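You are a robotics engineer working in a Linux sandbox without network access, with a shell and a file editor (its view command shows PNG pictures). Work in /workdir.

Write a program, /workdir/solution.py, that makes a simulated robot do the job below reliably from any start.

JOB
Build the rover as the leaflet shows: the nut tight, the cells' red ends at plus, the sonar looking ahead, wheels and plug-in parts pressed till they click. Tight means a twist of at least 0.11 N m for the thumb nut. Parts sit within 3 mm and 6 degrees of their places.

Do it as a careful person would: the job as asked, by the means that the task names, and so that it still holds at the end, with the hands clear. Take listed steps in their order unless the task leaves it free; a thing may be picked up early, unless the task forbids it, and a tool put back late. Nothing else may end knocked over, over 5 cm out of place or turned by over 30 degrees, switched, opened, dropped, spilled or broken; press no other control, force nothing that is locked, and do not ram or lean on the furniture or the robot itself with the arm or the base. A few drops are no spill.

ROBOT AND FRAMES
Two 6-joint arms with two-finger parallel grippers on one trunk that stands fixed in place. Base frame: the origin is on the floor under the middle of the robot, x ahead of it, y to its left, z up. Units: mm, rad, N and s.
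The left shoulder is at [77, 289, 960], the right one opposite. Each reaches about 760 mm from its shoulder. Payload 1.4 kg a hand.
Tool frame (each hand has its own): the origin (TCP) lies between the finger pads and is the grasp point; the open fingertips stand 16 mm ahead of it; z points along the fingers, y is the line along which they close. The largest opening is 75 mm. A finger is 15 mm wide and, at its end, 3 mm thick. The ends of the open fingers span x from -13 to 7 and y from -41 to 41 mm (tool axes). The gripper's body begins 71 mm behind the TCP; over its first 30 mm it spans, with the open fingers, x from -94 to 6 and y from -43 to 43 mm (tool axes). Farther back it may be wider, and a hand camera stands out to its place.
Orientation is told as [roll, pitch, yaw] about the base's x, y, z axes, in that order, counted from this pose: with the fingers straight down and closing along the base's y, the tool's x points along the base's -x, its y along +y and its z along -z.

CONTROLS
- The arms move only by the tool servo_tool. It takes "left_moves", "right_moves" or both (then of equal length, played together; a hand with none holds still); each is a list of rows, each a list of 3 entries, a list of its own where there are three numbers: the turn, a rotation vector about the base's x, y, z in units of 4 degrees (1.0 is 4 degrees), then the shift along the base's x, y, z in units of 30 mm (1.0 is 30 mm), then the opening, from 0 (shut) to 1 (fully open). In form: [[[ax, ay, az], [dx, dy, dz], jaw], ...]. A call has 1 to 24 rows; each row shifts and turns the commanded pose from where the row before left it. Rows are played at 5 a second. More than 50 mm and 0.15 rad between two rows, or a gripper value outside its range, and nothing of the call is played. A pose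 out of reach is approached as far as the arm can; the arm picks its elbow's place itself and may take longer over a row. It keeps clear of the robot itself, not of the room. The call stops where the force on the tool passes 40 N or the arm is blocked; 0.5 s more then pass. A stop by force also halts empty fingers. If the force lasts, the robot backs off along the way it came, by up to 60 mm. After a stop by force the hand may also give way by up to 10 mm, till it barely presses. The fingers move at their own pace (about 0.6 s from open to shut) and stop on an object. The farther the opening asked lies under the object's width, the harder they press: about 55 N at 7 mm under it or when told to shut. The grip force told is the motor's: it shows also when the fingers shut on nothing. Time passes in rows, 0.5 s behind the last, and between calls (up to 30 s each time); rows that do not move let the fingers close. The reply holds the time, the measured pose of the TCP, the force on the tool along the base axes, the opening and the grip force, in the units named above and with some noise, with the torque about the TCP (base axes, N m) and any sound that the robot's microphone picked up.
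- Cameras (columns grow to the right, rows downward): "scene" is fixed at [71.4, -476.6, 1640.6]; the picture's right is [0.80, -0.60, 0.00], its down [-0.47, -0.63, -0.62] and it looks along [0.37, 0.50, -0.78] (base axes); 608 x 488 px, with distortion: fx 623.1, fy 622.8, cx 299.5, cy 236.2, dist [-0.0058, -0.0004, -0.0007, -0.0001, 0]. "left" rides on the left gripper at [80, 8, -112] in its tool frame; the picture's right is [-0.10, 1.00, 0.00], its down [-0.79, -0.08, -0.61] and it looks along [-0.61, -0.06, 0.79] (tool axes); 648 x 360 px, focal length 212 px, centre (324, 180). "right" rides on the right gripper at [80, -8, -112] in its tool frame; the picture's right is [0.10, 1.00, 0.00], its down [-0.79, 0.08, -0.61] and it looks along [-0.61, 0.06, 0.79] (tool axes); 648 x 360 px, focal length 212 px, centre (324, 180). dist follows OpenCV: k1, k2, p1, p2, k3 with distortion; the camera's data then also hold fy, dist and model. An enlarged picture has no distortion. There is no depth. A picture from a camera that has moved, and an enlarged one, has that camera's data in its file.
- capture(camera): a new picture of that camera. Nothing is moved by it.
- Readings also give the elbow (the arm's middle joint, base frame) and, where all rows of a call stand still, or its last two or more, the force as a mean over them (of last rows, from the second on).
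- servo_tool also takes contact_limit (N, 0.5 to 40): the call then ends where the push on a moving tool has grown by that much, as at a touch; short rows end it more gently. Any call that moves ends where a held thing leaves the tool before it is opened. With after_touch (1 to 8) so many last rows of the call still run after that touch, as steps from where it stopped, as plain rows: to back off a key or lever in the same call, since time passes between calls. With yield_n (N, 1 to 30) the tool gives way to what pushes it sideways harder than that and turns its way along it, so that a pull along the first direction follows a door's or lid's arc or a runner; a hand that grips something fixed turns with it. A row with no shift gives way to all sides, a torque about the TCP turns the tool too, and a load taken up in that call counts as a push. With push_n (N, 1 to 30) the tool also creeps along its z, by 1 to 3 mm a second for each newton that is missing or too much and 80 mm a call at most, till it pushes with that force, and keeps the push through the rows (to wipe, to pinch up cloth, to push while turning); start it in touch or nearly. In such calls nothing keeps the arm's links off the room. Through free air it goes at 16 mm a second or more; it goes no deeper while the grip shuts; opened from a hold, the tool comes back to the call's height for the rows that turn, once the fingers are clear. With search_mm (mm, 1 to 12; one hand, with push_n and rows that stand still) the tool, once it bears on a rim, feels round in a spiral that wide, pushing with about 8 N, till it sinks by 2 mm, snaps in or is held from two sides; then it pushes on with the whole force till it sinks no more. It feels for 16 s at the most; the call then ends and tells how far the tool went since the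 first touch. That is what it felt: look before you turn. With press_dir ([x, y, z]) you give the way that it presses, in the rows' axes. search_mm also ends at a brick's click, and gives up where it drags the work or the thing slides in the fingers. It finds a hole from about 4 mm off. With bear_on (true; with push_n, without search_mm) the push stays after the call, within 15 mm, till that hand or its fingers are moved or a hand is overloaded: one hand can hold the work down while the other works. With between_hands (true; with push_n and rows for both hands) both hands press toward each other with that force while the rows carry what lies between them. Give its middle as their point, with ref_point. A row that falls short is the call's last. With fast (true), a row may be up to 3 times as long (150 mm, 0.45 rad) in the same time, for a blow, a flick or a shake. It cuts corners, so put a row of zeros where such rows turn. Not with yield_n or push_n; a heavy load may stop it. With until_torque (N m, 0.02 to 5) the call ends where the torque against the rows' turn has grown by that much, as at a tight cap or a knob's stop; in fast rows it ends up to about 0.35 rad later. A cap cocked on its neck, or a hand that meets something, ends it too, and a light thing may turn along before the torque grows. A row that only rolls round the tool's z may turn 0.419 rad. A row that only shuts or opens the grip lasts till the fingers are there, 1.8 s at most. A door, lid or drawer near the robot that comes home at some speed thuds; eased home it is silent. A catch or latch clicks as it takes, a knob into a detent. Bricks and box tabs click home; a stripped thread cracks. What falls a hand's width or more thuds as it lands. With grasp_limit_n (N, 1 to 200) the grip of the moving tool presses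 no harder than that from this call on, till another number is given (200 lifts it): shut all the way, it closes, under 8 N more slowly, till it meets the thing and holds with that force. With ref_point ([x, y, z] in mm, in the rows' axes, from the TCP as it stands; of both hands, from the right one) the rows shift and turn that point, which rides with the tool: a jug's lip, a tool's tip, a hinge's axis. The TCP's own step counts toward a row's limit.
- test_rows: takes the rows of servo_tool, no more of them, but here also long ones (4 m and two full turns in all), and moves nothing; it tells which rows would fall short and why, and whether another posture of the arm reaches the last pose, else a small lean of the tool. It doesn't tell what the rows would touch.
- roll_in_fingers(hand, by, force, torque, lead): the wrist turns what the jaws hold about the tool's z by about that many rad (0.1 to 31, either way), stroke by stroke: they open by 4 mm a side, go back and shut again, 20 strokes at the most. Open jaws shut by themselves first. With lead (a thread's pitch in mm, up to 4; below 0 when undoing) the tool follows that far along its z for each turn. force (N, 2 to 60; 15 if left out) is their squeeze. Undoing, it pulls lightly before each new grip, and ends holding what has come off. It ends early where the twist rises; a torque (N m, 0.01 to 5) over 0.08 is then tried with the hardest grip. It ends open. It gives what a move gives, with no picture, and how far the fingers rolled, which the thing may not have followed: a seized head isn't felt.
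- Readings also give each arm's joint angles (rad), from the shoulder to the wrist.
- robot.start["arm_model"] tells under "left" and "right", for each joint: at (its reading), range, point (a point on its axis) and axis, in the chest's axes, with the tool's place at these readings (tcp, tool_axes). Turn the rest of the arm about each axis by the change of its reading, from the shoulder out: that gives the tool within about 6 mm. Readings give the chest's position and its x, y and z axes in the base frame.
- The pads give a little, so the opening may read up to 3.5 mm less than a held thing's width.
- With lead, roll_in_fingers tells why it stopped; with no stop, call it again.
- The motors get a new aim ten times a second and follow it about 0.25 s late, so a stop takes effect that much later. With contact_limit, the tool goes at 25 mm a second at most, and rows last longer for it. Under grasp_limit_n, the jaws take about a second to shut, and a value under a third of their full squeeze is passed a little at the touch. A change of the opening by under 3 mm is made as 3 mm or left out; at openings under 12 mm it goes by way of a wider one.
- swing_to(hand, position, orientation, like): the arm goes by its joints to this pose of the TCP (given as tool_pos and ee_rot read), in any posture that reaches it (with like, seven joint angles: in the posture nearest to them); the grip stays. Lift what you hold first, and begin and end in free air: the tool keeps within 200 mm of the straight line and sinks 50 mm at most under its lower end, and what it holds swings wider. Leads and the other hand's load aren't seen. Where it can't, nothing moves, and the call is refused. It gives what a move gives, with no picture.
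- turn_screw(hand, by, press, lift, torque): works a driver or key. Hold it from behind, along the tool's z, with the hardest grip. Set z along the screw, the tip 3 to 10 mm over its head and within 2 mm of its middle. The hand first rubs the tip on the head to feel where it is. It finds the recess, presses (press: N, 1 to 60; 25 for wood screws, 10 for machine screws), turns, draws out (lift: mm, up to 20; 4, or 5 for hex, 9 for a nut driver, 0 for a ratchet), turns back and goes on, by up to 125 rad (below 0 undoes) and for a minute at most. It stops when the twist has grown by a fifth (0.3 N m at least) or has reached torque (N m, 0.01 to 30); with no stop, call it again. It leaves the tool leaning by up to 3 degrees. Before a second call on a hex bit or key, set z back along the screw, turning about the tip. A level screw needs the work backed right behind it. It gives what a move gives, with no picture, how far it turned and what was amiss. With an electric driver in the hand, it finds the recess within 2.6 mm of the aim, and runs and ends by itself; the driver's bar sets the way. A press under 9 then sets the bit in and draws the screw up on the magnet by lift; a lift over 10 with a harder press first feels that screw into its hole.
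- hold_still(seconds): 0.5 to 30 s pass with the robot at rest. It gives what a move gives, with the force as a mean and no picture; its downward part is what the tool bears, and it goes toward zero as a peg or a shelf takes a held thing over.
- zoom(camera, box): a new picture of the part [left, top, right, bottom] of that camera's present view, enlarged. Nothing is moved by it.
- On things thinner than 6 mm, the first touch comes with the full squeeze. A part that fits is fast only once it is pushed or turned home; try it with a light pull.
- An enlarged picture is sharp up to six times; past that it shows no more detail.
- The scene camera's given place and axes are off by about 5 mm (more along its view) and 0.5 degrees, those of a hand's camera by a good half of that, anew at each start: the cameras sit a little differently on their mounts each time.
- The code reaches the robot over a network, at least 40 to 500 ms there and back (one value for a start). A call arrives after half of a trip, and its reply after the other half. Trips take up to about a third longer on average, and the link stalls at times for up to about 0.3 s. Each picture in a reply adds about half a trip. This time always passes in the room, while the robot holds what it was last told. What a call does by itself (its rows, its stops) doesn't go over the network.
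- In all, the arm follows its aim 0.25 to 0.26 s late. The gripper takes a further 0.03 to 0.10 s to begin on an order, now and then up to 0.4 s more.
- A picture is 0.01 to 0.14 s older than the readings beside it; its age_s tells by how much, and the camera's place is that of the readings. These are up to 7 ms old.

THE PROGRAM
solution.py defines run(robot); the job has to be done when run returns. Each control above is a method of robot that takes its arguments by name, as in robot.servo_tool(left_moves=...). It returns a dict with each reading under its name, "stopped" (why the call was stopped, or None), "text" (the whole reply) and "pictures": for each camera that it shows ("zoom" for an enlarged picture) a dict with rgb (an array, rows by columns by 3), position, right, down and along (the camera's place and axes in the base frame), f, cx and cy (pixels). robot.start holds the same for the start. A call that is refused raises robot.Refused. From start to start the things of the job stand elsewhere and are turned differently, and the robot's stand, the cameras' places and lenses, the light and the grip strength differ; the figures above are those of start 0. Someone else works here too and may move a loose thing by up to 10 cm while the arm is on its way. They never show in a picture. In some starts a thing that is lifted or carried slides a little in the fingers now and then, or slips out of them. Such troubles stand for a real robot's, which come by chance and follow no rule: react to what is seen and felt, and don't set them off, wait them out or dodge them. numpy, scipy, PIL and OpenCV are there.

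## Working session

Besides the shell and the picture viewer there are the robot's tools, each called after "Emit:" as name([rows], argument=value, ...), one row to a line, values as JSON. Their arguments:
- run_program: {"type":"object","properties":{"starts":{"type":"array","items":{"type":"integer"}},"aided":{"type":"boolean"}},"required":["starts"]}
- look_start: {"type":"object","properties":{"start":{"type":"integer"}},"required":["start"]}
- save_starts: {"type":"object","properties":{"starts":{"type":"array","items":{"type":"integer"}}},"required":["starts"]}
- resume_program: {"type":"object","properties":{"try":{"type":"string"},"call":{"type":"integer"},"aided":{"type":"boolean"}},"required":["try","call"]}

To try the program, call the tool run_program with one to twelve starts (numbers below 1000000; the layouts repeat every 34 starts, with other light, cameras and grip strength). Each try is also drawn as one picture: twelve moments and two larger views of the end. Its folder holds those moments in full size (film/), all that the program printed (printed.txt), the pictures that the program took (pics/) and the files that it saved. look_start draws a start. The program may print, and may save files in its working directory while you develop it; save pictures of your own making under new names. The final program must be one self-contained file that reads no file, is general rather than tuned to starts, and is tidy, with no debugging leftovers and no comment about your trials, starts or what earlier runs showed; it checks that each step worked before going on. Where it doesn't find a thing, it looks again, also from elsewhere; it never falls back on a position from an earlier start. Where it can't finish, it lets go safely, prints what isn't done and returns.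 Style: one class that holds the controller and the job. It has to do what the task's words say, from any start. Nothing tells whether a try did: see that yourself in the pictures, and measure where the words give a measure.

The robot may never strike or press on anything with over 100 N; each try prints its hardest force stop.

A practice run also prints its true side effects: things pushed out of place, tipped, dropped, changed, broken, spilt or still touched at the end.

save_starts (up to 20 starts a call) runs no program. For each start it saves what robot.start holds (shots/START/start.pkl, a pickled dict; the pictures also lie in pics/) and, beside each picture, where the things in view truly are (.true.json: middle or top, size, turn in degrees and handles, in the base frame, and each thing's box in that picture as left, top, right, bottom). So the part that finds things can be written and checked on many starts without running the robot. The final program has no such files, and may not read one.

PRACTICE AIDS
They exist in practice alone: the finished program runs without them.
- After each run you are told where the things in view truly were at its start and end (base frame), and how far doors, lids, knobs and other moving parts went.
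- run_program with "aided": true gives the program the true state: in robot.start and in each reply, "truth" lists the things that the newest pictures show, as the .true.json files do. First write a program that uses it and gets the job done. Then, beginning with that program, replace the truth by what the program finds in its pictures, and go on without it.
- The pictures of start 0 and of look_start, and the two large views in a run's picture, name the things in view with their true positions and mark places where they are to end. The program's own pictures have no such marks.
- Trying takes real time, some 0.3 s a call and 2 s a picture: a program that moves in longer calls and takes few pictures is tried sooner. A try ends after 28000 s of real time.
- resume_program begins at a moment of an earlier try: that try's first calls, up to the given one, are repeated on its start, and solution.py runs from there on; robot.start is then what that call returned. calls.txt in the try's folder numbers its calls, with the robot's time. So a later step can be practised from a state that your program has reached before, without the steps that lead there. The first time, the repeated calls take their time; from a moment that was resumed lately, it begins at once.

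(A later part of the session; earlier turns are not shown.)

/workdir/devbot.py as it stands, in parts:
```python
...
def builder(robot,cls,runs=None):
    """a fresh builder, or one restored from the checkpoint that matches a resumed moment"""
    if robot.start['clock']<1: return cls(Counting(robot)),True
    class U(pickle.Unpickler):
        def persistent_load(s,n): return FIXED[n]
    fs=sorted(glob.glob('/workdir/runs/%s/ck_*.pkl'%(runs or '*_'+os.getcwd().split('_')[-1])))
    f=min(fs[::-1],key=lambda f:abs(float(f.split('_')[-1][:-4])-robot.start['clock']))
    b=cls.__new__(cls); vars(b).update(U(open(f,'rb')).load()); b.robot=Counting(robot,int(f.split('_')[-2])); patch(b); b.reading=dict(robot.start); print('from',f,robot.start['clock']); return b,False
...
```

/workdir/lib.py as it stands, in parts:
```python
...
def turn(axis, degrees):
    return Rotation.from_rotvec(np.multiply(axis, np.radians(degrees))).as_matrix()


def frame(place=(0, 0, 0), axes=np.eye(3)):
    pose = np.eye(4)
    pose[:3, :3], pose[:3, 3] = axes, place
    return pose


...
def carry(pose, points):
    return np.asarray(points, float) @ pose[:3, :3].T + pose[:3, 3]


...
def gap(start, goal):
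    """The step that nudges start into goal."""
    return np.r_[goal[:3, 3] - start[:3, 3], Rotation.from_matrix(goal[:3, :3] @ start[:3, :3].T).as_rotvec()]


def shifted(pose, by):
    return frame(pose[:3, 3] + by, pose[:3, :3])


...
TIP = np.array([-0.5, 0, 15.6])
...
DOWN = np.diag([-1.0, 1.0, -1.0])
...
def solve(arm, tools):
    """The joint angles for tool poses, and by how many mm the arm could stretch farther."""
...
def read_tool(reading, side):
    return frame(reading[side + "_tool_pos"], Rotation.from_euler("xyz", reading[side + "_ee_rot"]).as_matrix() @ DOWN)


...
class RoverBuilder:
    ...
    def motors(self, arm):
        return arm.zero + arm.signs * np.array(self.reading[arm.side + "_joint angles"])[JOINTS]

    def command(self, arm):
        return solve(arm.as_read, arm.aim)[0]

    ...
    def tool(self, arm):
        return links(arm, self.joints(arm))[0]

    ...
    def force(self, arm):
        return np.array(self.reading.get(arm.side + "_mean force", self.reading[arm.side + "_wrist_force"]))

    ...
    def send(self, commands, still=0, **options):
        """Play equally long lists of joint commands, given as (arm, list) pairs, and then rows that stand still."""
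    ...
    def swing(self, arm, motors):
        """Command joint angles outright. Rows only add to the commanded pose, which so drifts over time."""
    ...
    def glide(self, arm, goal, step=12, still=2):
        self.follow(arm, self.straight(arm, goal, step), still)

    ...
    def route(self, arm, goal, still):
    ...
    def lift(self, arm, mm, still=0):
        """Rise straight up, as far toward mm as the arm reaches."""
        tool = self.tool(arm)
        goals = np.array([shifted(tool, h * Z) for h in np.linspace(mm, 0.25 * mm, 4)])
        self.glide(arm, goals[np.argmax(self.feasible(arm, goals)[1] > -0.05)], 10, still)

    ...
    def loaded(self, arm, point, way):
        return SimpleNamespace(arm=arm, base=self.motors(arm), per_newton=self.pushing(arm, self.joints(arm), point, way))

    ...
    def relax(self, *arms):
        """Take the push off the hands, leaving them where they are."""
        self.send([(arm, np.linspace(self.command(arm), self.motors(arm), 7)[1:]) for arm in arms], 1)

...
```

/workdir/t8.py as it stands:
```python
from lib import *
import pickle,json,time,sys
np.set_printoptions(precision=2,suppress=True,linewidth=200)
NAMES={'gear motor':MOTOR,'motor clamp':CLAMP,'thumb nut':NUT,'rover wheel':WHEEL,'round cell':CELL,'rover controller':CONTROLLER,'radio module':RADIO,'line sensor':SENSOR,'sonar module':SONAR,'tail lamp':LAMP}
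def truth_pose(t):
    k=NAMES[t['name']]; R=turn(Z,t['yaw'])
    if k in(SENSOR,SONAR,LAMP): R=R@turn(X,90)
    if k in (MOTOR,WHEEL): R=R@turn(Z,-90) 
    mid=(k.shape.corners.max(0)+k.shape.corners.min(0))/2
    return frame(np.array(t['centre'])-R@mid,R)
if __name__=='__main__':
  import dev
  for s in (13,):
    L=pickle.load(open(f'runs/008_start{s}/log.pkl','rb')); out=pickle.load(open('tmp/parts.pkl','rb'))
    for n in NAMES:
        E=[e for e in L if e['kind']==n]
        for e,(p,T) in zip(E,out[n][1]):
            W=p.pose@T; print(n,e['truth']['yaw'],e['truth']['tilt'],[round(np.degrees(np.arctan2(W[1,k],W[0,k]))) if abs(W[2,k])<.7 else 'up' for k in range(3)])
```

```bash
cd /workdir; cat devbot.py lg.sh; grep -n "" runs/052_start0/calls.txt | sed -n 738,746p | cut -c1-200
```

```text
from lib import *
import pickle,time
np.set_printoptions(precision=2,suppress=True,linewidth=200)
def slim(pic):
    d=dict(vars(pic)); d['rgb']=pic.rgb.astype(np.uint8); d['arm']=pic.arm.side; d.pop('slopes',0); d['fingers']=None; return d
import re,traceback,cv2
from t8 import NAMES,truth_pose
def short(text):
    return ' '.join(l for l in text.split('\n') if not re.match(r'\s*(clock|left_|right_|chest|left joints|right joints|:)',l))[:200]
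class Dev(RoverBuilder):
    verbose=True; save=True; n=0; quiet=('load',)
    def tell(self,what,*a):
        import io
        out=io.StringIO()
        with contextlib.redirect_stdout(out): self.tell2(what,*a)
        with open('log.txt','a') as f: f.write(out.getvalue())
    def halted(self,arms):
        self.tell('halted',self.reading['stopped'],[self.force(a) for a in arms]); super().halted(arms)
    def bear(self,pushes,start,end):
        r=super().bear(pushes,start,end)
        if len(pushes)>1: self.tell('tips',*[carry(inverse(self.chassis)@self.tool(a),TIP).round(1) for a in self.arms],[round(apart(a.aim,read_tool(self.reading,a.side))[0]) for a in self.arms])
        return r
    def recover(self):
        self.tell('recover'); super().recover()
    def note(self,reply):
        super().note(reply)
        if reply.get('heard'): self.tell('heard',reply['heard'])
    def chart(self):
        super().chart(); show_map(self)
    def tell2(self,what,*a):
        c='%6.1f %s'%(self.reading['clock'],what); F=lambda g:np.r_[g[:3],np.degrees(g[3:])].round(1)
        if what in('part','load'):
            part,pic,seen=a[:3]; ref=a[3] if what=='part' else pic.tool@part.taken
            g=gap(ref,seen.pose)
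            if what=='load': g=np.kron(np.eye(2),pic.tool[:3,:3].T)@g
            print(c,part.kind.name,'%.2f'%seen.score,seen.count,F(g),'sw %.2f'%seen.swell)
            if self.save and (what=='part' or seen.score<0.55):
                import dev; self.n+=1; cv2.imwrite('v%04d_%s.jpg'%(self.reading['clock'],what),dev.draw(pic,[(part.kind.shape,seen.local)]+self.scenery(pic,part),1))
        elif what=='clue':
            kind,pic,seen=a; import dev; self.n+=1; cv2.imwrite('v%04d_%s_%.2f.jpg'%(self.reading['clock'],kind.name.replace(' ','_'),seen.score),dev.draw(pic,[(kind.shape,seen.local)],1))
            print(c,kind.name,'%.2f'%seen.score,seen.pose[:3,3].round(),seen.pose[2,:3])
        elif what=='step': checkpoint(self,'%.0f %s'%(self.reading['clock'],a[0]))
        elif what=='plan': m=a[1]; print(c,a[0].kind.name,m.arm.side,'SEAT' if m.seating else m.goal[:2,3].round(),np.round(m.hold.tilts),m.hold.width)
        elif what=='ends':
            print(c,np.round(a[2],1)); self.n+=1; cv2.imwrite('v%03d_ends.png'%self.n,a[1].rgb[...,::-1].astype(np.uint8)); pickle.dump((a[0].pose,slim(a[1])),open('v%03d_ends.pkl'%self.n,'wb'))
        elif what=='inspect':
            part,pic,seen,miss=a; r=fit(pic,part.kind.shape,seen.local,self.scenery(pic,part),None,spread(8,2),(.7,.5,.4))
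            print(c,part.kind.name,'%.2f'%seen.score,seen.count,F(miss),'loose',F(gap(part.seat,inverse(self.chassis)@pic.pose@r.pose))[:3],'sw %.2f d %.0f'%(r.swell,np.linalg.norm(r.pose[:3,3])))
            import dev; self.n+=1; cv2.imwrite('v%04d_%s.jpg'%(self.reading['clock'],what),dev.draw(pic,[(part.kind.shape,seen.local)]+self.scenery(pic,part),1))
        elif what=='trim': print(c,int(a[0]),(1e3*a[1]).round().astype(int),(1e3*a[2]).round().astype(int))
        elif what=='grip': print(c,a[1],a[2],F(a[3]))
        elif what=='miss': print(c,F(a[1]))
        elif what=='press': print(c,a[0],a[2],short(a[3]))
        else: print(c,*a)
def all_truth(s):
    import json,glob
    T={}
    for f in glob.glob('/workdir/shots/%d/pics/*.true.json'%(s%34)):
        d=json.load(open(f)); d=d if isinstance(d,list) else d.get('things',d)
        for t in d: T[t['name'],tuple(np.round(t['centre']))]=t
    return list(T.values())
def from_truth(b,truth):
    ch=[t for t in truth if t['name']=='rover chassis'][0]
    b.learnt[60:]=*ch['centre'][:2],740,np.radians(ch['yaw']); b.chassis=b.resting_chassis()
    b.parts=[Part(NAMES[t['name']],truth_pose(t),6.*(NAMES[t['name']] in (WHEEL,CELL))) for t in truth if t['name'] in NAMES]
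    for p in b.parts: p.pose=tidied(p.kind,p.pose)
    b.ground[:]=0; b.bare[:]=False
    xs=np.array([p.pose[:2,3] for p in b.parts]); lo,hi=cells_of(xs.min(0)-15),cells_of(xs.max(0)+15); b.bare[lo[0]:hi[0],lo[1]:hi[1]]=True
    g=np.full(MAP_SHAPE,-999,np.float32)
    for t in truth:
        T=frame((*t['centre'][:2],0),turn(Z,t.get('yaw',0)))
        if t['name']=='wheel rest': stamp(g,shape([(block((150,130,12)),'wood')]),T)
    lf=[t for t in truth if t['name']=='leaflet']
    T=frame((*lf[0]['centre'][:2],0),turn(Z,lf[0]['yaw'])) if lf else frame((ch['centre'][0]+230,ch['centre'][1],0),turn(Z,-90))
    for k in range(12): stamp(g,shape([(block((390,10,2*min(275,30*k+30)),(0,-45+9*k,0)),'wood')]),T)
    b.ground=np.maximum(b.ground,g)
def guarded(f):
    def run(robot):
        try: f(robot)
        except Exception: print(''.join(traceback.format_exc().split('\n  File')[-3:])[-900:])
    return run
import glob,os
class Counting:
    def __init__(s,robot,n=0): s.r=robot; s.n=n; s.start=robot.start; s.Refused=robot.Refused
    def __getattr__(s,k):
        f=getattr(s.r,k)
        def g(**kw): s.n+=1; return f(**kw)
        return g
FIXED={k.name:k for k in LEAFLET_ORDER}; FIXED['chassis']=CHASSIS
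def checkpoint(b,label=''):
    class P(pickle.Pickler):
        def persistent_id(s,o): return next((n for n,k in FIXED.items() if k is o),None)
    d={k:v for k,v in vars(b).items() if k not in('robot','reading')}
    with open('ck_%d_%.1f.pkl'%(b.robot.n,b.reading['clock']),'wb') as f: P(f).dump(d)
    print('CK',b.robot.n,label)
def builder(robot,cls,runs=None):
    """a fresh builder, or one restored from the checkpoint that matches a resumed moment"""
    if robot.start['clock']<1: return cls(Counting(robot)),True
    class U(pickle.Unpickler):
        def persistent_load(s,n): return FIXED[n]
    fs=sorted(glob.glob('/workdir/runs/%s/ck_*.pkl'%(runs or '*_'+os.getcwd().split('_')[-1])))
    f=min(fs[::-1],key=lambda f:abs(float(f.split('_')[-1][:-4])-robot.start['clock']))
    b=cls.__new__(cls); vars(b).update(U(open(f,'rb')).load()); b.robot=Counting(robot,int(f.split('_')[-2])); patch(b); b.reading=dict(robot.start); print('from',f,robot.start['clock']); return b,False
def start_no(): return int(re.search(r'start(\d+)',os.getcwd()).group(1))
def aided_setup(b):
    from_truth(b,all_truth(start_no()))
    for arm in b.arms: b.swing(arm,b.motors(arm))
    for arm in b.arms:
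        b.travel(arm,solve(arm,frame((300,np.sign(arm.root[1])*170,1030),turn(Y,-10)@DOWN))[0],3)
        assert b.learn_mount(arm) and b.calibrate(arm)
    checkpoint(b,'calibrated')
def fit_part(b,p):
    for _ in range(4):
        seats=[s for s in p.kind.seats if not any(q.seat is not None and q.kind is p.kind and apart(q.seat,s)[0]<5 for q in b.parts)]
        m=b.plan(p,seats); print('PLAN',p.kind.name,m and (m.arm.side,m.seating,np.round(m.hold.tilts),m.hold.width))
        b.take(p,m)
        if m.seating: r=b.seat(p,m); checkpoint(b,p.kind.name); return r
        b.put_down(p,m)

def show_map(b,name='map.png'):
    h=b.heights()-b.table(); im=cv2.applyColorMap((np.sqrt(np.clip(h,0,300)/300)*255).astype(np.uint8),cv2.COLORMAP_JET); im[b.bare&(h<1)]=(120,170,120); cv2.imwrite(name,im[::-1,::-1])
def setup(b):
    for arm in b.arms: b.swing(arm,b.motors(arm))
    b.find_chassis()
    for arm in b.arms:
        b.overlook(arm,420,b.chassis[1,3]+np.sign(arm.root[1])*200)
        assert b.learn_mount(arm) and b.calibrate(arm)
    b.survey(); show_map(b); T=all_truth(start_no())
    err=[min(np.linalg.norm(truth_pose(t)[:2,3]-p.pose[:2,3]) for t in T if NAMES.get(t['name']) is p.kind) for p in b.parts]
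    print('missing',[k.name for k in b.missing()],'worst %.0f'%max(err),'|',', '.join(b.cl))
    checkpoint(b,'surveyed')
def load_ck(f,cls=None):
    class U(pickle.Unpickler):
        def persistent_load(s,n): return FIXED[n]
    cls=cls or Dev; b=cls.__new__(cls); vars(b).update(U(open(glob.glob(f)[0],'rb')).load()); return b

def patch(b):
    for p in b.parts:
        if p.seat is not None: p.seat=min(p.kind.seats,key=lambda s:apart(s,p.seat)[0])
#!/bin/bash
# lg.sh RUN from to : condensed log
awk -v a=${2:-0} -v b=${3:-99999} '($1=="CK" && $3>=a && $3<=b) || ($1!="CK" && $1>=a && $1<=b)' /workdir/runs/$1*/log.txt | grep -v " load \| trim \| floor " | awk '/ miss /{m=$0;n++;next} {if(m!=""){print m" (x"n")";m="";n=0} print}' | sed 's/  */ /g; s/\[ /[/g' | cut -c1-130
738:738 1393.5 s servo_tool
739:739 1395.8 s servo_tool
740:740 1397.5 s servo_tool
741:741 1399.6 s servo_tool
742:742 1400.0 s zoom
743:743 1402.0 s swing_to
744:744 1406.4 s servo_tool
745:745 1406.8 s zoom
746:746 1408.9 s servo_tool
```

Emit:
resume_program(try="052_start0", call=742)

```text
start 0: the program ran to its end; ended at 1937 s after 302 calls; force stops 0; side effects: liner wheel left is still touched; liner wheel right is still touched; picture: runs/056_start0/film.png
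truly, at the start (base frame, mm): rover chassis middle [507.0, 52.0, 766.0], turned -86.0 degrees; gear motor middle [324.0, 139.0, 750.0], turned -94.0 degrees; gear motor middle [442.0, -109.0, 750.0], turned -83.0 degrees; motor clamp middle [496.0, 405.0, 746.0], turned 164.0 degrees; rover wheel middle [604.0, 314.0, 768.0], turned 172.0 degrees; round cell middle [556.0, 280.0, 755.0], turned -98.0 degrees; line sensor middle [515.0, -271.0, 747.0], turned 39.0 degrees; rover wheel middle [592.0, 235.0, 768.0], turned 172.0 degrees; round cell middle [517.0, 286.0, 755.0], turned -98.0 degrees; line sensor middle [657.0, -219.0, 747.0], turned -36.0 degrees; thumb nut middle [552.0, 157.0, 747.0], turned 19.0 degrees; rover controller middle [457.0, -218.0, 748.0], turned -76.0 degrees; radio module middle [442.0, -38.0, 748.0], turned 40.0 degrees; sonar module middle [510.0, -75.0, 750.0], turned 175.0 degrees; tail lamp middle [593.0, -98.0, 748.0], turned -86.0 degrees; wheel rest middle [563.0, 279.0, 747.0], turned -98.0 degrees
truly, at the end (base frame, mm): rover chassis middle [224.0, 507.0, 867.0], turned -136.0 degrees; gear motor middle [253.0, 465.0, 927.0], turned 168.0 degrees; gear motor middle [216.0, 429.0, 876.0], turned -13.0 degrees; motor clamp middle [225.0, 450.0, 907.0], turned 44.0 degrees; rover wheel middle [255.0, -482.0, 945.0], turned -164.0 degrees; round cell middle [557.0, 280.0, 755.0], turned -99.0 degrees; line sensor middle [515.0, -271.0, 747.0], turned 39.0 degrees; rover wheel middle [266.0, 476.0, 944.0], turned 86.0 degrees; round cell middle [517.0, 286.0, 755.0], turned -99.0 degrees; line sensor middle [649.0, -227.0, 747.0], turned 175.0 degrees; thumb nut middle [213.0, 452.0, 914.0], turned 90.0 degrees; rover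 controller middle [457.0, -218.0, 748.0], turned -76.0 degrees; radio module middle [360.0, -76.0, 748.0], turned 30.0 degrees; sonar module middle [510.0, -75.0, 750.0], turned 175.0 degrees; tail lamp middle [593.0, -98.0, 748.0], turned -86.0 degrees; small propeller middle [355.0, 645.0, 746.0], turned -61.0 degrees
from /workdir/runs/055_start0/ck_775_1400.0.pkl 1400.0
Setback (press the wheels home): stopped in row 1 (left hand): the arm was blocked (arm near the other arm); the commanded pose is now the measured one.
Setback (press the wheels home): the chassis is nowhere to be seen.
Setback (press the wheels home): the chassis is nowhere to be seen.
Setback (press the wheels home): the chassis is nowhere to be seen.
Setback (press the wheels home): the chassis is nowhere to be seen.
Setback (press the wheels home): the chassis is nowhere to be seen.
Not done: press the wheels home, and what follows that in the leaflet.
```

```bash
cd /workdir; ./lg.sh 056 1400 1800; grep -n " 1[56][0-9][0-9]\.[0-9] s" runs/056_start0/calls.txt | tail -50 | awk '{printf "%s %s %s | ", $1,$2,$4}'
```

```text
CK 775 1400 mount the wheel
1400.0 plan wheel left [381. 215.] [24. 24.] 16.0
1406.3 part wheel 0.87 218 [-0.1 -7. 1.8 -0.2 0.1 0.1] sw 0.28
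1413.4 part wheel 0.76 262 [-4.4 3.1 1.4 0.1 0. -2.1] sw -0.00
1418.1 grip 16.0 15.8 [0. 0. 0.2 0. -1.3 0. ]
1438.1 part wheel 0.95 226 [0.3 -2.3 0.5 0.1 -0.1 0.1] sw 0.15
1438.1 plan wheel left SEAT [0. 0.] 43.0
1444.9 part wheel 0.93 486 [-1.4 1.5 -0.1 0.2 -0.1 0.3] sw 0.14
1449.7 part wheel 0.93 500 [-0.4 -0.4 0.1 0.1 -0.1 -0. ] sw 0.12
1452.5 grip 43.0 41.8 [0.4 0. 1.3 0. 0.4 -0. ]
1498.8 miss [-6.9 -0.6 -0.9 0.1 0.8 -2.5] (x14)
1498.8 force [2.72 -3.78 -0.01] [431.66 90.04]
1505.4 inspect wheel 0.84 385 [4.3 -0.9 -0.3 0. 0.3 -3. ] loose [4.7 -0.8 -1. ] sw 0.15 d 185
CK 839 1505 press the wheels home
1509.7 inspect wheel 0.93 201 [-1.1 -0. 0.1 0.1 0.3 -0.2] loose [-1. 0. 0.3] sw 0.09 d 209
1509.7 inspect wheel 0.75 426 [4.3 -0.7 -0. 0. 0.4 -2.8] loose [4.5 -0.8 -0.6] sw 0.10 d 212
1553.6 gripped [42.8, 42.1]
1555.5 bear 10 [8, 7]
1555.5 tips [-55.4 70.9 18.2] [57.3 67.6 21.8] [38, 48]
1557.1 bear 13 [10, 12]
1557.1 tips [-54. 71. 18.8] [55.9 67.3 23.2] [50, 63]
1558.8 bear 16 [13, 14]
1558.8 tips [-53.3 71. 19. ] [54.6 67.1 23.5] [62, 78]
1560.4 bear 19 [16, 16]
1560.4 tips [-51.4 70.8 19.2] [54.2 67.6 24.4] [73, 93]
1562.0 bear 22 [18, 19]
1562.0 tips [-50.2 71.3 20.3] [53.6 66.8 24.1] [85, 108]
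1563.8 bear 25 [20, 21]
1563.8 tips [-49.5 71.1 20.3] [52.2 67.1 25.1] [96, 122]
1565.4 bear 28 [23, 24]
1565.4 tips [-48.4 71. 20.6] [50.8 66.7 25.1] [107, 137]
1567.1 heard snap
1567.1 bear 31 snap [26, 27]
1567.1 tips [-47.2 70.6 21. ] [49.2 66.7 25.3] [118, 151]
1568.1 halted stopped in row 1 (left hand): the arm was blocked (arm near the other arm); the commanded pose is now the measured o
1577.1 recover
1644.2 recover
1716.6 recover
1784.5 recover
862:862 1613.1 swing_to | 863:863 1616.2 servo_tool | 864:864 1616.5 zoom | 865:865 1617.0 zoom | 866:866 1619.0 swing_to | 867:867 1621.5 servo_tool | 868:868 1622.6 swing_to | 869:869 1625.7 servo_tool | 870:870 1626.0 zoom | 871:871 1627.2 swing_to | 872:872 1629.9 servo_tool | 873:873 1630.9 swing_to | 874:874 1634.3 servo_tool | 875:875 1634.7 zoom | 876:876 1635.2 zoom | 877:877 1636.9 swing_to | 878:878 1639.7 servo_tool | 879:879 1640.8 swing_to | 880:880 1644.2 servo_tool | 881:881 1644.6 zoom | 882:882 1647.0 servo_tool | 883:883 1648.2 swing_to | 884:884 1651.1 servo_tool | 885:885 1652.2 swing_to | 886:886 1657.8 servo_tool | 887:887 1659.3 servo_tool | 888:888 1659.8 zoom | 889:889 1660.5 zoom | 890:890 1661.9 swing_to | 891:891 1667.2 servo_tool | 892:892 1667.5 zoom | 893:893 1668.0 zoom | 894:894 1669.7 swing_to | 895:895 1673.1 servo_tool | 896:896 1674.2 swing_to | 897:897 1678.2 servo_tool | 898:898 1678.5 zoom | 899:899 1679.8 swing_to | 900:900 1683.3 servo_tool | 901:901 1684.4 swing_to | 902:902 1687.5 servo_tool | 903:903 1687.8 zoom | 904:904 1688.3 zoom | 905:905 1689.2 zoom | 906:906 1690.9 swing_to | 907:907 1693.4 servo_tool | 908:908 1694.5 swing_to | 909:909 1697.6 servo_tool | 910:910 1698.0 zoom | 911:911 1699.2 swing_to | 
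```

View /workdir/runs/056_start0/film.png

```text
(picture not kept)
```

```bash
cd /workdir; grep -h -o "the arm was blocked[^;]*" runs/*/printed.txt runs/*/log.txt 2>/dev/null | sort | uniq -c; cp solution.py sol_full.py
cat > solution.py <<'E'
import sys; sys.path.insert(0,'/workdir')
from devbot import *
@guarded
def run(robot):
    b,fresh=builder(robot,Dev)
    for arm in b.arms: b.swing(arm,b.motors(arm))
    arm=b.arms[1]; b.ground[:]=0; b.chassis=frame((500,50,740)); arm.opening=0.
    for (x,y,ax,tilt) in [(330,-380,Y,0),(520,-380,Y,0),(520,-380,Y,-25),(420,-380,Y,15),(420,-380,X,25),(420,-380,X,-25),(330,-380,X,35),(560,-380,Y,-40)]:
        goal=frame((x,y,740),turn(ax,tilt)@DOWN)@frame(-TIP)
        try:
            b.route(arm,solve(arm,shifted(goal,40*Z))[0],2)
            b.glide(arm,shifted(goal,-25*Z),4,2)
            b.relax(arm)
            p=b.loaded(arm,carry(b.tool(arm),TIP),-Z); last=None
            fs=[2,10,16,20,*range(22,46,1)]
            for f0,f1 in zip(fs,fs[1:]):
                b.send([(arm,p.base+np.outer(np.linspace(f0,f1,2+(f1-f0)//3)[1:],p.per_newton))],1)
                g=gap(read_tool(b.reading,arm.side),arm.aim)
                last=(f1,b.force(arm).round(0),g[:3].round(),round(np.linalg.norm(g[:3])),round(np.linalg.norm(g[3:]),2),(b.command(arm)-b.motors(arm)).round(2))
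            b.relax(arm); b.lift(arm,50)
            print(x,y,tilt,'end',*last)
        except Setback as s:
            print(x,y,tilt,*(last or ()),str(s)[:75])
E
```

```text
      9 the arm was blocked
      2 the arm was blocked (arm near the other arm)
      1 the arm was blocked (hand on something 
      9 the arm was blocked (hand on something outside)
```

Emit:
run_program(starts=[0])

```text
start 0: the program ran to its end; ended at 340 s after 222 calls; force stops 4, the hardest at 42 N; side effects: none; picture: runs/057_start0/film.png
truly, at the start (base frame, mm): rover chassis middle [507.0, 52.0, 766.0], turned -86.0 degrees; gear motor middle [324.0, 139.0, 750.0], turned -94.0 degrees; gear motor middle [442.0, -109.0, 750.0], turned -83.0 degrees; motor clamp middle [496.0, 405.0, 746.0], turned 164.0 degrees; rover wheel middle [604.0, 314.0, 768.0], turned 172.0 degrees; round cell middle [556.0, 280.0, 755.0], turned -98.0 degrees; line sensor middle [515.0, -271.0, 747.0], turned 39.0 degrees; rover wheel middle [592.0, 235.0, 768.0], turned 172.0 degrees; round cell middle [517.0, 286.0, 755.0], turned -98.0 degrees; line sensor middle [657.0, -219.0, 747.0], turned -36.0 degrees; thumb nut middle [552.0, 157.0, 747.0], turned 19.0 degrees; rover controller middle [457.0, -218.0, 748.0], turned -76.0 degrees; radio module middle [442.0, -38.0, 748.0], turned 40.0 degrees; sonar module middle [510.0, -75.0, 750.0], turned 175.0 degrees; tail lamp middle [593.0, -98.0, 748.0], turned -86.0 degrees; wheel rest middle [563.0, 279.0, 747.0], turned -98.0 degrees
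truly, at the end (base frame, mm): rover chassis middle [507.0, 52.0, 766.0], turned -86.0 degrees; gear motor middle [324.0, 139.0, 750.0], turned -94.0 degrees; gear motor middle [442.0, -109.0, 750.0], turned -83.0 degrees; motor clamp middle [496.0, 405.0, 746.0], turned 164.0 degrees; rover wheel middle [604.0, 314.0, 768.0], turned 172.0 degrees; round cell middle [556.0, 280.0, 755.0], turned -98.0 degrees; line sensor middle [515.0, -271.0, 747.0], turned 39.0 degrees; rover wheel middle [592.0, 235.0, 768.0], turned 172.0 degrees; round cell middle [517.0, 286.0, 755.0], turned -98.0 degrees; line sensor middle [657.0, -219.0, 747.0], turned -36.0 degrees; thumb nut middle [552.0, 157.0, 747.0], turned 19.0 degrees; rover controller middle [457.0, -218.0, 748.0], turned -76.0 degrees; radio module middle [442.0, -38.0, 748.0], turned 40.0 degrees; sonar module middle [510.0, -75.0, 750.0], turned 175.0 degrees; tail lamp middle [593.0, -98.0, 748.0], turned -86.0 degrees; wheel rest middle [563.0, 279.0, 747.0], turned -98.0 degrees
330 -380 0 end 45 [-1.  1. 39.] [ -8.  12. -48.] 50 0.06 [-0.    0.13  0.06 -0.19  0.06  0.  ]
520 -380 0 35 [ 2. -0. 32.] [-38.  10. -97.] 105 0.12 [-0.    0.18  0.08 -0.14  0.02  0.  ] stopped in row 2 (right hand): the arm was blocked (hand on something outsi
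520 -380 -25 34 [ 1. -0. 29.] [-135.   22.  -74.] 156 0.48 [-0.    0.17  0.1   0.21 -0.02 -0.  ] stopped in row 2 (right hand): the arm was blocked (hand on something outsi
420 -380 15 44 [-1. -0. 40.] [  39.    4. -110.] 117 0.24 [ 0.    0.17  0.06 -0.47  0.06 -0.  ] stopped in row 2 (right hand): the force on the tool passed its limit at 42
420 -380 25 44 [-0. -1. 39.] [ -7. -41. -99.] 107 0.27 [ 0.    0.17  0.07 -0.35 -0.23 -0.08] stopped in row 2 (right hand): the force on the tool passed its limit at 41
420 -380 -25 44 [ 0. -0. 40.] [-33.  59. -89.] 111 0.36 [ 0.    0.17  0.07 -0.19  0.35  0.08] stopped in row 2 (right hand): the force on the tool passed its limit at 41
330 -380 35 43 [-2. -1. 40.] [ 35. -75. -89.] 122 0.47 [ 0.    0.13  0.02 -0.49 -0.26 -0.1 ] stopped in row 2 (right hand): the force on the tool passed its limit at 42
560 -380 -40 16 [ 1. -1. 15.] [-91.  15. -67.] 114 0.34 [ 0.    0.09  0.06  0.19 -0.02 -0.  ] stopped in row 3 (right hand): the arm was blocked (hand on something outsi
```

```bash
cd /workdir
python3 - <<'E'
s=open('solution.py').read()
s=s.replace("for (x,y,ax,tilt) in [(330,-380,Y,0),(520,-380,Y,0),(520,-380,Y,-25),(420,-380,Y,15),(420,-380,X,25),(420,-380,X,-25),(330,-380,X,35),(560,-380,Y,-40)]:","for (x,y,ax,tilt,st) in [(560,-380,Y,-40,1),(560,-380,Y,-40,4),(480,-380,Y,-40,1),(480,-380,Y,-40,3),(420,-380,Y,-35,1),(420,-380,Y,-35,3),(420,-380,Y,-35,9),(420,-380,Y,15,9),(330,-380,X,50,3),(380,-380,X,-45,3),(590,-380,Y,-15,1)]:")
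s=s.replace("fs=[2,10,16,20,*range(22,46,1)]","fs=[2,8,*range(12,43,st)]")
open('solution.py','w').write(s)
E
```

```text
(no output)
```

Emit:
run_program(starts=[0])

```text
start 0: the program ran to its end; ended at 239 s after 132 calls; force stops 5, the hardest at 54 N; side effects: none; picture: runs/058_start0/film.png
truly, at the start (base frame, mm): rover chassis middle [507.0, 52.0, 766.0], turned -86.0 degrees; gear motor middle [324.0, 139.0, 750.0], turned -94.0 degrees; gear motor middle [442.0, -109.0, 750.0], turned -83.0 degrees; motor clamp middle [496.0, 405.0, 746.0], turned 164.0 degrees; rover wheel middle [604.0, 314.0, 768.0], turned 172.0 degrees; round cell middle [556.0, 280.0, 755.0], turned -98.0 degrees; line sensor middle [515.0, -271.0, 747.0], turned 39.0 degrees; rover wheel middle [592.0, 235.0, 768.0], turned 172.0 degrees; round cell middle [517.0, 286.0, 755.0], turned -98.0 degrees; line sensor middle [657.0, -219.0, 747.0], turned -36.0 degrees; thumb nut middle [552.0, 157.0, 747.0], turned 19.0 degrees; rover controller middle [457.0, -218.0, 748.0], turned -76.0 degrees; radio module middle [442.0, -38.0, 748.0], turned 40.0 degrees; sonar module middle [510.0, -75.0, 750.0], turned 175.0 degrees; tail lamp middle [593.0, -98.0, 748.0], turned -86.0 degrees; wheel rest middle [563.0, 279.0, 747.0], turned -98.0 degrees
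truly, at the end (base frame, mm): rover chassis middle [507.0, 52.0, 766.0], turned -86.0 degrees; gear motor middle [324.0, 139.0, 750.0], turned -94.0 degrees; gear motor middle [442.0, -109.0, 750.0], turned -83.0 degrees; motor clamp middle [496.0, 405.0, 746.0], turned 164.0 degrees; rover wheel middle [604.0, 314.0, 768.0], turned 172.0 degrees; round cell middle [556.0, 280.0, 755.0], turned -98.0 degrees; line sensor middle [515.0, -271.0, 747.0], turned 39.0 degrees; rover wheel middle [592.0, 235.0, 768.0], turned 172.0 degrees; round cell middle [517.0, 286.0, 755.0], turned -98.0 degrees; line sensor middle [657.0, -219.0, 747.0], turned -36.0 degrees; thumb nut middle [552.0, 157.0, 747.0], turned 19.0 degrees; rover controller middle [457.0, -218.0, 748.0], turned -76.0 degrees; radio module middle [442.0, -38.0, 748.0], turned 40.0 degrees; sonar module middle [510.0, -75.0, 750.0], turned 175.0 degrees; tail lamp middle [593.0, -98.0, 748.0], turned -86.0 degrees; wheel rest middle [563.0, 279.0, 747.0], turned -98.0 degrees
560 -380 -40 16 [ 0.  1. 14.] [-91.  15. -67.] 114 0.34 [-0.    0.09  0.06  0.19 -0.02 -0.  ] stopped in row 2 (right hand): the arm was blocked (hand on something outsi
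560 -380 -40 16 [-0. -0. 14.] [-90.  14. -66.] 113 0.34 [-0.    0.09  0.05  0.2  -0.02 -0.  ] stopped in row 3 (right hand): the arm was blocked (hand on something outsi
480 -380 -40 16 [-0. -0. 14.] [-90.  14. -66.] 113 0.34 [-0.    0.09  0.05  0.2  -0.02 -0.  ] stopped in row 19 (right hand): the force on the tool passed its limit at 5
480 -380 -40 16 [-0. -0. 14.] [-90.  14. -66.] 113 0.34 [-0.    0.09  0.05  0.2  -0.02 -0.  ] stopped in row 17 (right hand): the force on the tool passed its limit at 4
420 -380 -35 16 [-0. -0. 14.] [-90.  14. -66.] 113 0.34 [-0.    0.09  0.05  0.2  -0.02 -0.  ] stopped in row 18 (right hand): the force on the tool passed its limit at 4
420 -380 -35 16 [-0. -0. 14.] [-90.  14. -66.] 113 0.34 [-0.    0.09  0.05  0.2  -0.02 -0.  ] stopped in row 17 (right hand): the force on the tool passed its limit at 4
420 -380 -35 16 [-0. -0. 14.] [-90.  14. -66.] 113 0.34 [-0.    0.09  0.05  0.2  -0.02 -0.  ] stopped in row 17 (right hand): the force on the tool passed its limit at 4
420 -380 15 end 39 [-1.  0. 36.] [ 34.   3. -99.] 105 0.21 [-0.    0.15  0.06 -0.41  0.06  0.  ]
330 -380 50 30 [-1. -1. 28.] [ 31. -65. -98.] 122 0.49 [-0.    0.08  0.01 -0.48 -0.2  -0.09] stopped in row 3 (right hand): the arm was blocked (hand on something outsi
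380 -380 -45 39 [-0.  1. 35.] [ -1.  72. -99.] 122 0.52 [-0.    0.12  0.04 -0.3   0.47  0.11] stopped in row 3 (right hand): the arm was blocked (hand on something outsi
590 -380 -15 end 42 [ 5. -1. 11.] [-147.   22. -140.] 204 0.55 [-0.    0.31  0.05  0.18 -0.    0.  ]
```

```bash
cd /workdir; cp sol_full.py solution.py; cat src/h_plan.py src/h_station.py
```

```text
    # ------------------------------------------------------------ planning

    def obstacles(self, *without):
        heights = self.heights(*without)
        return SimpleNamespace(close=grown(heights, 2), near=grown(heights, 6), wide=grown(heights, 14))

    def costs(self, arm, tools, opening, obstacles):
        """How awkward each tool pose is to come down to; endless where it is out of reach or meets something."""
        angles, room = self.feasible(arm, tools)
        above = tools.copy()
        above[:, 2, 3] += 30
        room = np.minimum(room, self.feasible(arm, above)[1] + 0.1)
        good = np.flatnonzero((room > 0.1) & (np.abs(angles[:, 0]) < 1.3) & (tools[:, 0, 3] > 180))
        ends, rest = hand_points(opening)
        good = good[headroom(obstacles.close, tools[good], ends) > 1]
        good = good[headroom(obstacles.near, tools[good], rest) > 4]
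        wrists = links(arm, angles[good])[1][:, 3:5] - 60 * Z
        good = good[(wrists[..., 2] > obstacles.wide[cells_of(wrists)]).all(axis=1)]
        tight = ((headroom(obstacles.near, tools[good], ends) < 1) * 0.5
                 + np.clip(1 - headroom(obstacles.wide, tools[good], rest) / 15, 0, 1))
        costs = np.full(len(tools), np.inf)
        costs[good] = tight + 4 * np.maximum(0, 0.4 - room[good]) + 0.1 * np.abs(angles[good, 5])
        return costs

    def free_spots(self, part, obstacles, count=16):
        """Places on bare table, well apart, where a part can be put down, each with a cost."""
        bare = self.bare & (obstacles.close < self.table() + 1) & ~self.kept_clear
        room = cv2.distanceTransform(bare.astype(np.uint8), cv2.DIST_L2, 3) * CELL_MM
        places = MAP_PLACES[..., :2]
        reach = np.min([np.linalg.norm(places - arm.root[:2], axis=-1) for arm in self.arms], axis=0)
        merit = (np.minimum(room, 70) - 0.5 * np.maximum(0, np.abs(reach - 350) - 70)
                 - 0.1 * np.linalg.norm(places - self.chassis[:2, 3], axis=-1))
        merit[room < np.linalg.norm(part.kind.shape.corners, axis=1).max() + 14] = -np.inf
        spots = []
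        while len(spots) < count and np.isfinite(merit.max()):
            best = np.unravel_index(merit.argmax(), MAP_SHAPE)
            spots.append((np.r_[places[best], self.table()], (70 - merit[best]) / 60))
            merit[np.linalg.norm(places - places[best], axis=-1) < 45] = -np.inf
        if not spots:
            raise Setback("there is no room on the table")
        return spots

    def lifting_costs(self, arm, poses, hold):
        """How ill the wrist can raise a part at each of the poses by swinging sideways, and how far the part is spun."""
        _, joints, axes = links(arm, solve(arm, poses @ hold.pose)[0])
        levers = np.abs(np.cross(axes[:, 4], poses[:, :3, 3] - joints[:, 4])[:, 2])
        return np.maximum(0, 40 - levers) / 4 + 10 * (1 - poses[:, 2, 2])

    def best_moves(self, kind, starts, goals, goal_costs, seating, obstacles):
        """For each start pose, the cheapest way to take the part and bring it to one of the goal poses."""
        takes, puts = (np.array([variants(kind, pose) for pose in poses]) for poses in (starts, goals))
        if not seating:
            puts = puts[:, :1]
        goal_costs, puts = np.repeat(goal_costs, puts.shape[1]), puts.reshape(-1, 4, 4)
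        totals, moves = np.full(len(starts), np.inf), [None] * len(starts)
        for hold, arm in itertools.product(holds(kind, upward(starts[0]), upward(goals[0]), seating), self.arms):
            tools = takes @ hold.pose
            take = self.costs(arm, tools.reshape(-1, 4, 4), hold.width + 8, obstacles).reshape(takes.shape[:2])
            if np.isinf(take.min()):
                continue
            put = self.costs(arm, puts @ hold.pose, hold.width + (2 if seating else 8), obstacles) + goal_costs
            if seating and kind is WHEEL:
                put += self.lifting_costs(arm, puts, hold)
            tilting = (hold.tilts[0] / 45) ** 2 + (hold.tilts[1] / (14 if seating else 45)) ** 2
            cost = take.min(axis=1) + put.min() + tilting + hold.width / 100
            for k in np.flatnonzero(cost < totals):
                totals[k], moves[k] = cost[k], SimpleNamespace(
                    arm=arm, hold=hold, start=takes[k, take[k].argmin()], goal=puts[put.argmin()], seating=seating,
                    chassis=self.chassis)
        return totals, moves

    def plan(self, part, seats):
        """The first move of the shortest series that brings a part to a seat, putting it down on the way if need be.

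        With no seats, it is a move that puts the part out of the way.
        """
        kind, obstacles = part.kind, self.obstacles(part)
        spots = functools.lru_cache(None)(lambda: self.free_spots(part, obstacles))

        def onward(starts, stops):
            if not stops and not seats:
                return np.zeros(len(starts)), None
            goals, costs = staged(stops) if stops else (self.chassis @ np.array(seats), np.zeros(len(seats)))
            if not len(goals) or (not stops and upward(starts[0])[2] != 1):
                return np.full(len(starts), np.inf), [None] * len(starts)
            return self.best_moves(kind, starts, goals, costs, not stops, obstacles)

        @functools.lru_cache(None)
        def staged(stops):
            poses, costs = resting_poses(kind, np.array(stops[0]), spots())
            ways = len(variants(kind, poses[0, 0]))
            distinct = max(1, poses.shape[1] // ways)
            costs = costs + np.tile(onward(poses[:, :distinct].reshape(-1, 4, 4), stops[1:])[0].reshape(-1, distinct),
                                    poses.shape[1] // distinct)
            return poses[np.isfinite(costs)], costs[np.isfinite(costs)]

        flat, usual = part.floor is not None, [tuple(rest) for rest in kind.rests[:2]]
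        best, start = (np.inf, None), laid_flat(kind, part.pose, self.table() + part.floor) if flat else part.pose
        for length in range(0 if seats and flat else 1, 5):
            for stops in itertools.product(*[dict.fromkeys(usual + [tuple(upward(start))]), usual, usual, usual][:length]):
                ups = np.array([upward(start), *stops])
                if (ups[-1][2] == 1 or not seats) and all(a @ b >= 0 for a, b in zip(ups, ups[1:])):
                    (cost,), (move,) = onward(start[None], stops)
                    if cost + 3 * length < best[0]:
                        best = cost + 3 * length, move
            if best[0] < 3 * length + 6:
                break
        if best[1] is None:
            raise Setback(f"there is no way to take the {kind.name}")
        return best[1]

    # ------------------------------------------------------------ the chassis's place

    def awkwardness(self, poses):
        """How ill each pose of the chassis suits the work: both arms have to reach the wheels, and one all the rest."""
        roots = np.array([arm.root[:2] for arm in self.arms])
        marks = np.einsum("nij,pj->npi", poses[:, :2], [(0, PEG, 0, 1), (0, FRONT, 0, 1), (0, AXLE, 0, 1)])
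        levers = np.linalg.norm(marks[:, :, None] - roots, axis=-1)
        return (np.maximum(0, levers.min(axis=2).max(axis=1) - 470) / 12 + np.maximum(0, levers[:, 2].max(axis=1) - 560) / 15
                + np.maximum(0, 75 - np.abs(marks[:, 2, 1])) / 15 + (poses[:, 0, 0] / 0.3) ** 2)

    def plan_station(self):
        """The poses through which the chassis is slid to a good place, and the loose parts that are in its way."""
        loose = [part for part in self.parts if part.seat is None]
        outlines = np.array([carry(part.pose, block(part.kind.size)) for part in loose]).reshape(-1, 8, 3)
        late = np.array([part.kind not in (MOTOR, CLAMP, NUT) for part in loose], bool)
        goals = np.array([self.chassis] + [
            frame((x, y, self.chassis[2, 3]), turn(Z, heading + off)) for x in range(350, 460, 10)
            for y in range(-200, 201, 10) for heading in (-90, 90) for off in range(-20, 21, 10)])
        deck, hubs = (np.array(list(itertools.product(np.linspace(-x, x, 13), np.linspace(*y, 25), [0])))
                      for x, y in ((58, (-130, 130)), (92, (AXLE - 30, AXLE + 30))))
        costs, best = self.awkwardness(goals) + (np.arange(len(goals)) > 0), (np.inf, [self.chassis], [])
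        for k in np.argsort(costs):
            if costs[k] > best[0]:
                break
            way = gap(self.chassis, goals[k])
            if not self.bare[cells_of(carry(goals[k], np.vstack([deck, hubs])))].all() or abs(way[5]) > 2:
                continue
            count = int(np.linalg.norm(way[:3]) / 8 + abs(way[5]) * 14) + 1
            path = [nudged(self.chassis, way * share) for share in np.linspace(0, 1, count + 1)[1:]]
            local = np.array([carry(inverse(pose), outlines)[..., :2] for pose in path])
            in_way = overlap(local, (60, 132)).any(axis=0) | overlap(local[-1], (66, 136))
            in_way = in_way * (k > 0) | overlap(local[-1] - (0, AXLE), (125, 36)) & late | overlap(local[-1] - (0, AXLE), (75, 14))
            cost = costs[k] + 0.7 * in_way.sum() + count / 25
            if cost < best[0] and all(self.bare[cells_of(carry(pose, 0.9 * deck))].all() for pose in path):
                best = cost, path, list(itertools.compress(loose, in_way))
        return best[1:]

    def keep_clear(self, path):
        """Reserve the table that the chassis sweeps, and that which the hands need beside the wheels."""
        zone = np.zeros(MAP_SHAPE, np.float32)
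        for pose in path:
            stamp(zone, SimpleNamespace(bodies=[block((112, 256, 2))]), pose)
        stamp(zone, SimpleNamespace(bodies=[block((330, 70, 2), (0, AXLE, 0))]), path[-1])
        self.kept_clear = zone > 0

    def plan_drag(self, path):
        """The arm, and its tool's pose on the chassis, that holds a pair of cell clips through most of the poses."""
        obstacles, options = self.obstacles(), []
        for arm, x, y, tilt, spin in itertools.product(self.arms, (-24, 24), CELL_ROWS, range(-20, 21, 10), (0, 180)):
            hold = frame((x, y, DECK + 3), turn(Y, tilt) @ turn(Z, spin) @ DOWN) @ frame(-TIP)
            rooms = np.minimum.accumulate(self.feasible(arm, np.array(path) @ hold)[1])
            cost = self.costs(arm, shifted(self.chassis @ hold, 10 * Z)[None], 33, obstacles)[0] + (tilt / 20) ** 2
            options.append((cost + 20 * np.mean(rooms < 0.1) + 4 * np.mean(np.maximum(0, 0.4 - rooms)), arm, hold, rooms))
        cost, arm, hold, rooms = min(options, key=lambda option: option[0])
        if not cost < 20:
            raise Setback("the chassis is out of reach")
        return arm, hold, np.array(path)[rooms >= 0.1]

    def drag(self, path):
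        arm, hold, path = self.plan_drag(path)
        arm.opening = 35.0
        self.travel(arm, solve(arm, shifted(self.chassis @ hold, 45 * Z))[0], 3)
        for height in (20, 0):
            self.sight_chassis(arm, carry(self.chassis, hold[:3, 3]), 5, 2)
            self.settle(arm, shifted(self.chassis @ hold, height * Z))
        self.grip(arm, 0)
        if abs(self.width(arm) - 23.5) > 3:
            self.let_go(arm, 35)
            raise Setback("the fingers missed the chassis")
        hold = inverse(self.chassis) @ self.tool(arm)
        self.follow(arm, solve(arm, path @ hold)[0], 3)
        self.relax(arm)
        moved = self.tool(arm) @ inverse(hold)
        self.expect_chassis(moved[:2, 3], np.degrees(np.arctan2(moved[1, 0], moved[0, 0])))
        self.let_go(arm, 35)
        self.sight_chassis(arm, self.chassis[:3, 3], 8, 4)

    def station(self):
        """Slide the chassis to where the arms work well on it, first putting aside the parts that are in the way."""
        path, in_way = self.plan_station()
        self.keep_clear(path)
        self.tell("station", path[-1][:2, 3], np.degrees(np.arctan2(path[-1][1, 0], path[-1][0, 0])), [part.kind.name for part in in_way])
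        for part in in_way:
            move = self.plan(part, [])
            self.take(part, move)
            self.put_down(part, move)
        if np.greater(apart(self.chassis, path[-1]), 1).any():
            self.drag(path)
            if np.greater(apart(self.chassis, path[-1]), (12, 6)).any():
                raise Setback("the chassis is not yet in its place")
        self.keep_clear([self.chassis])
        self.stationed = True
```

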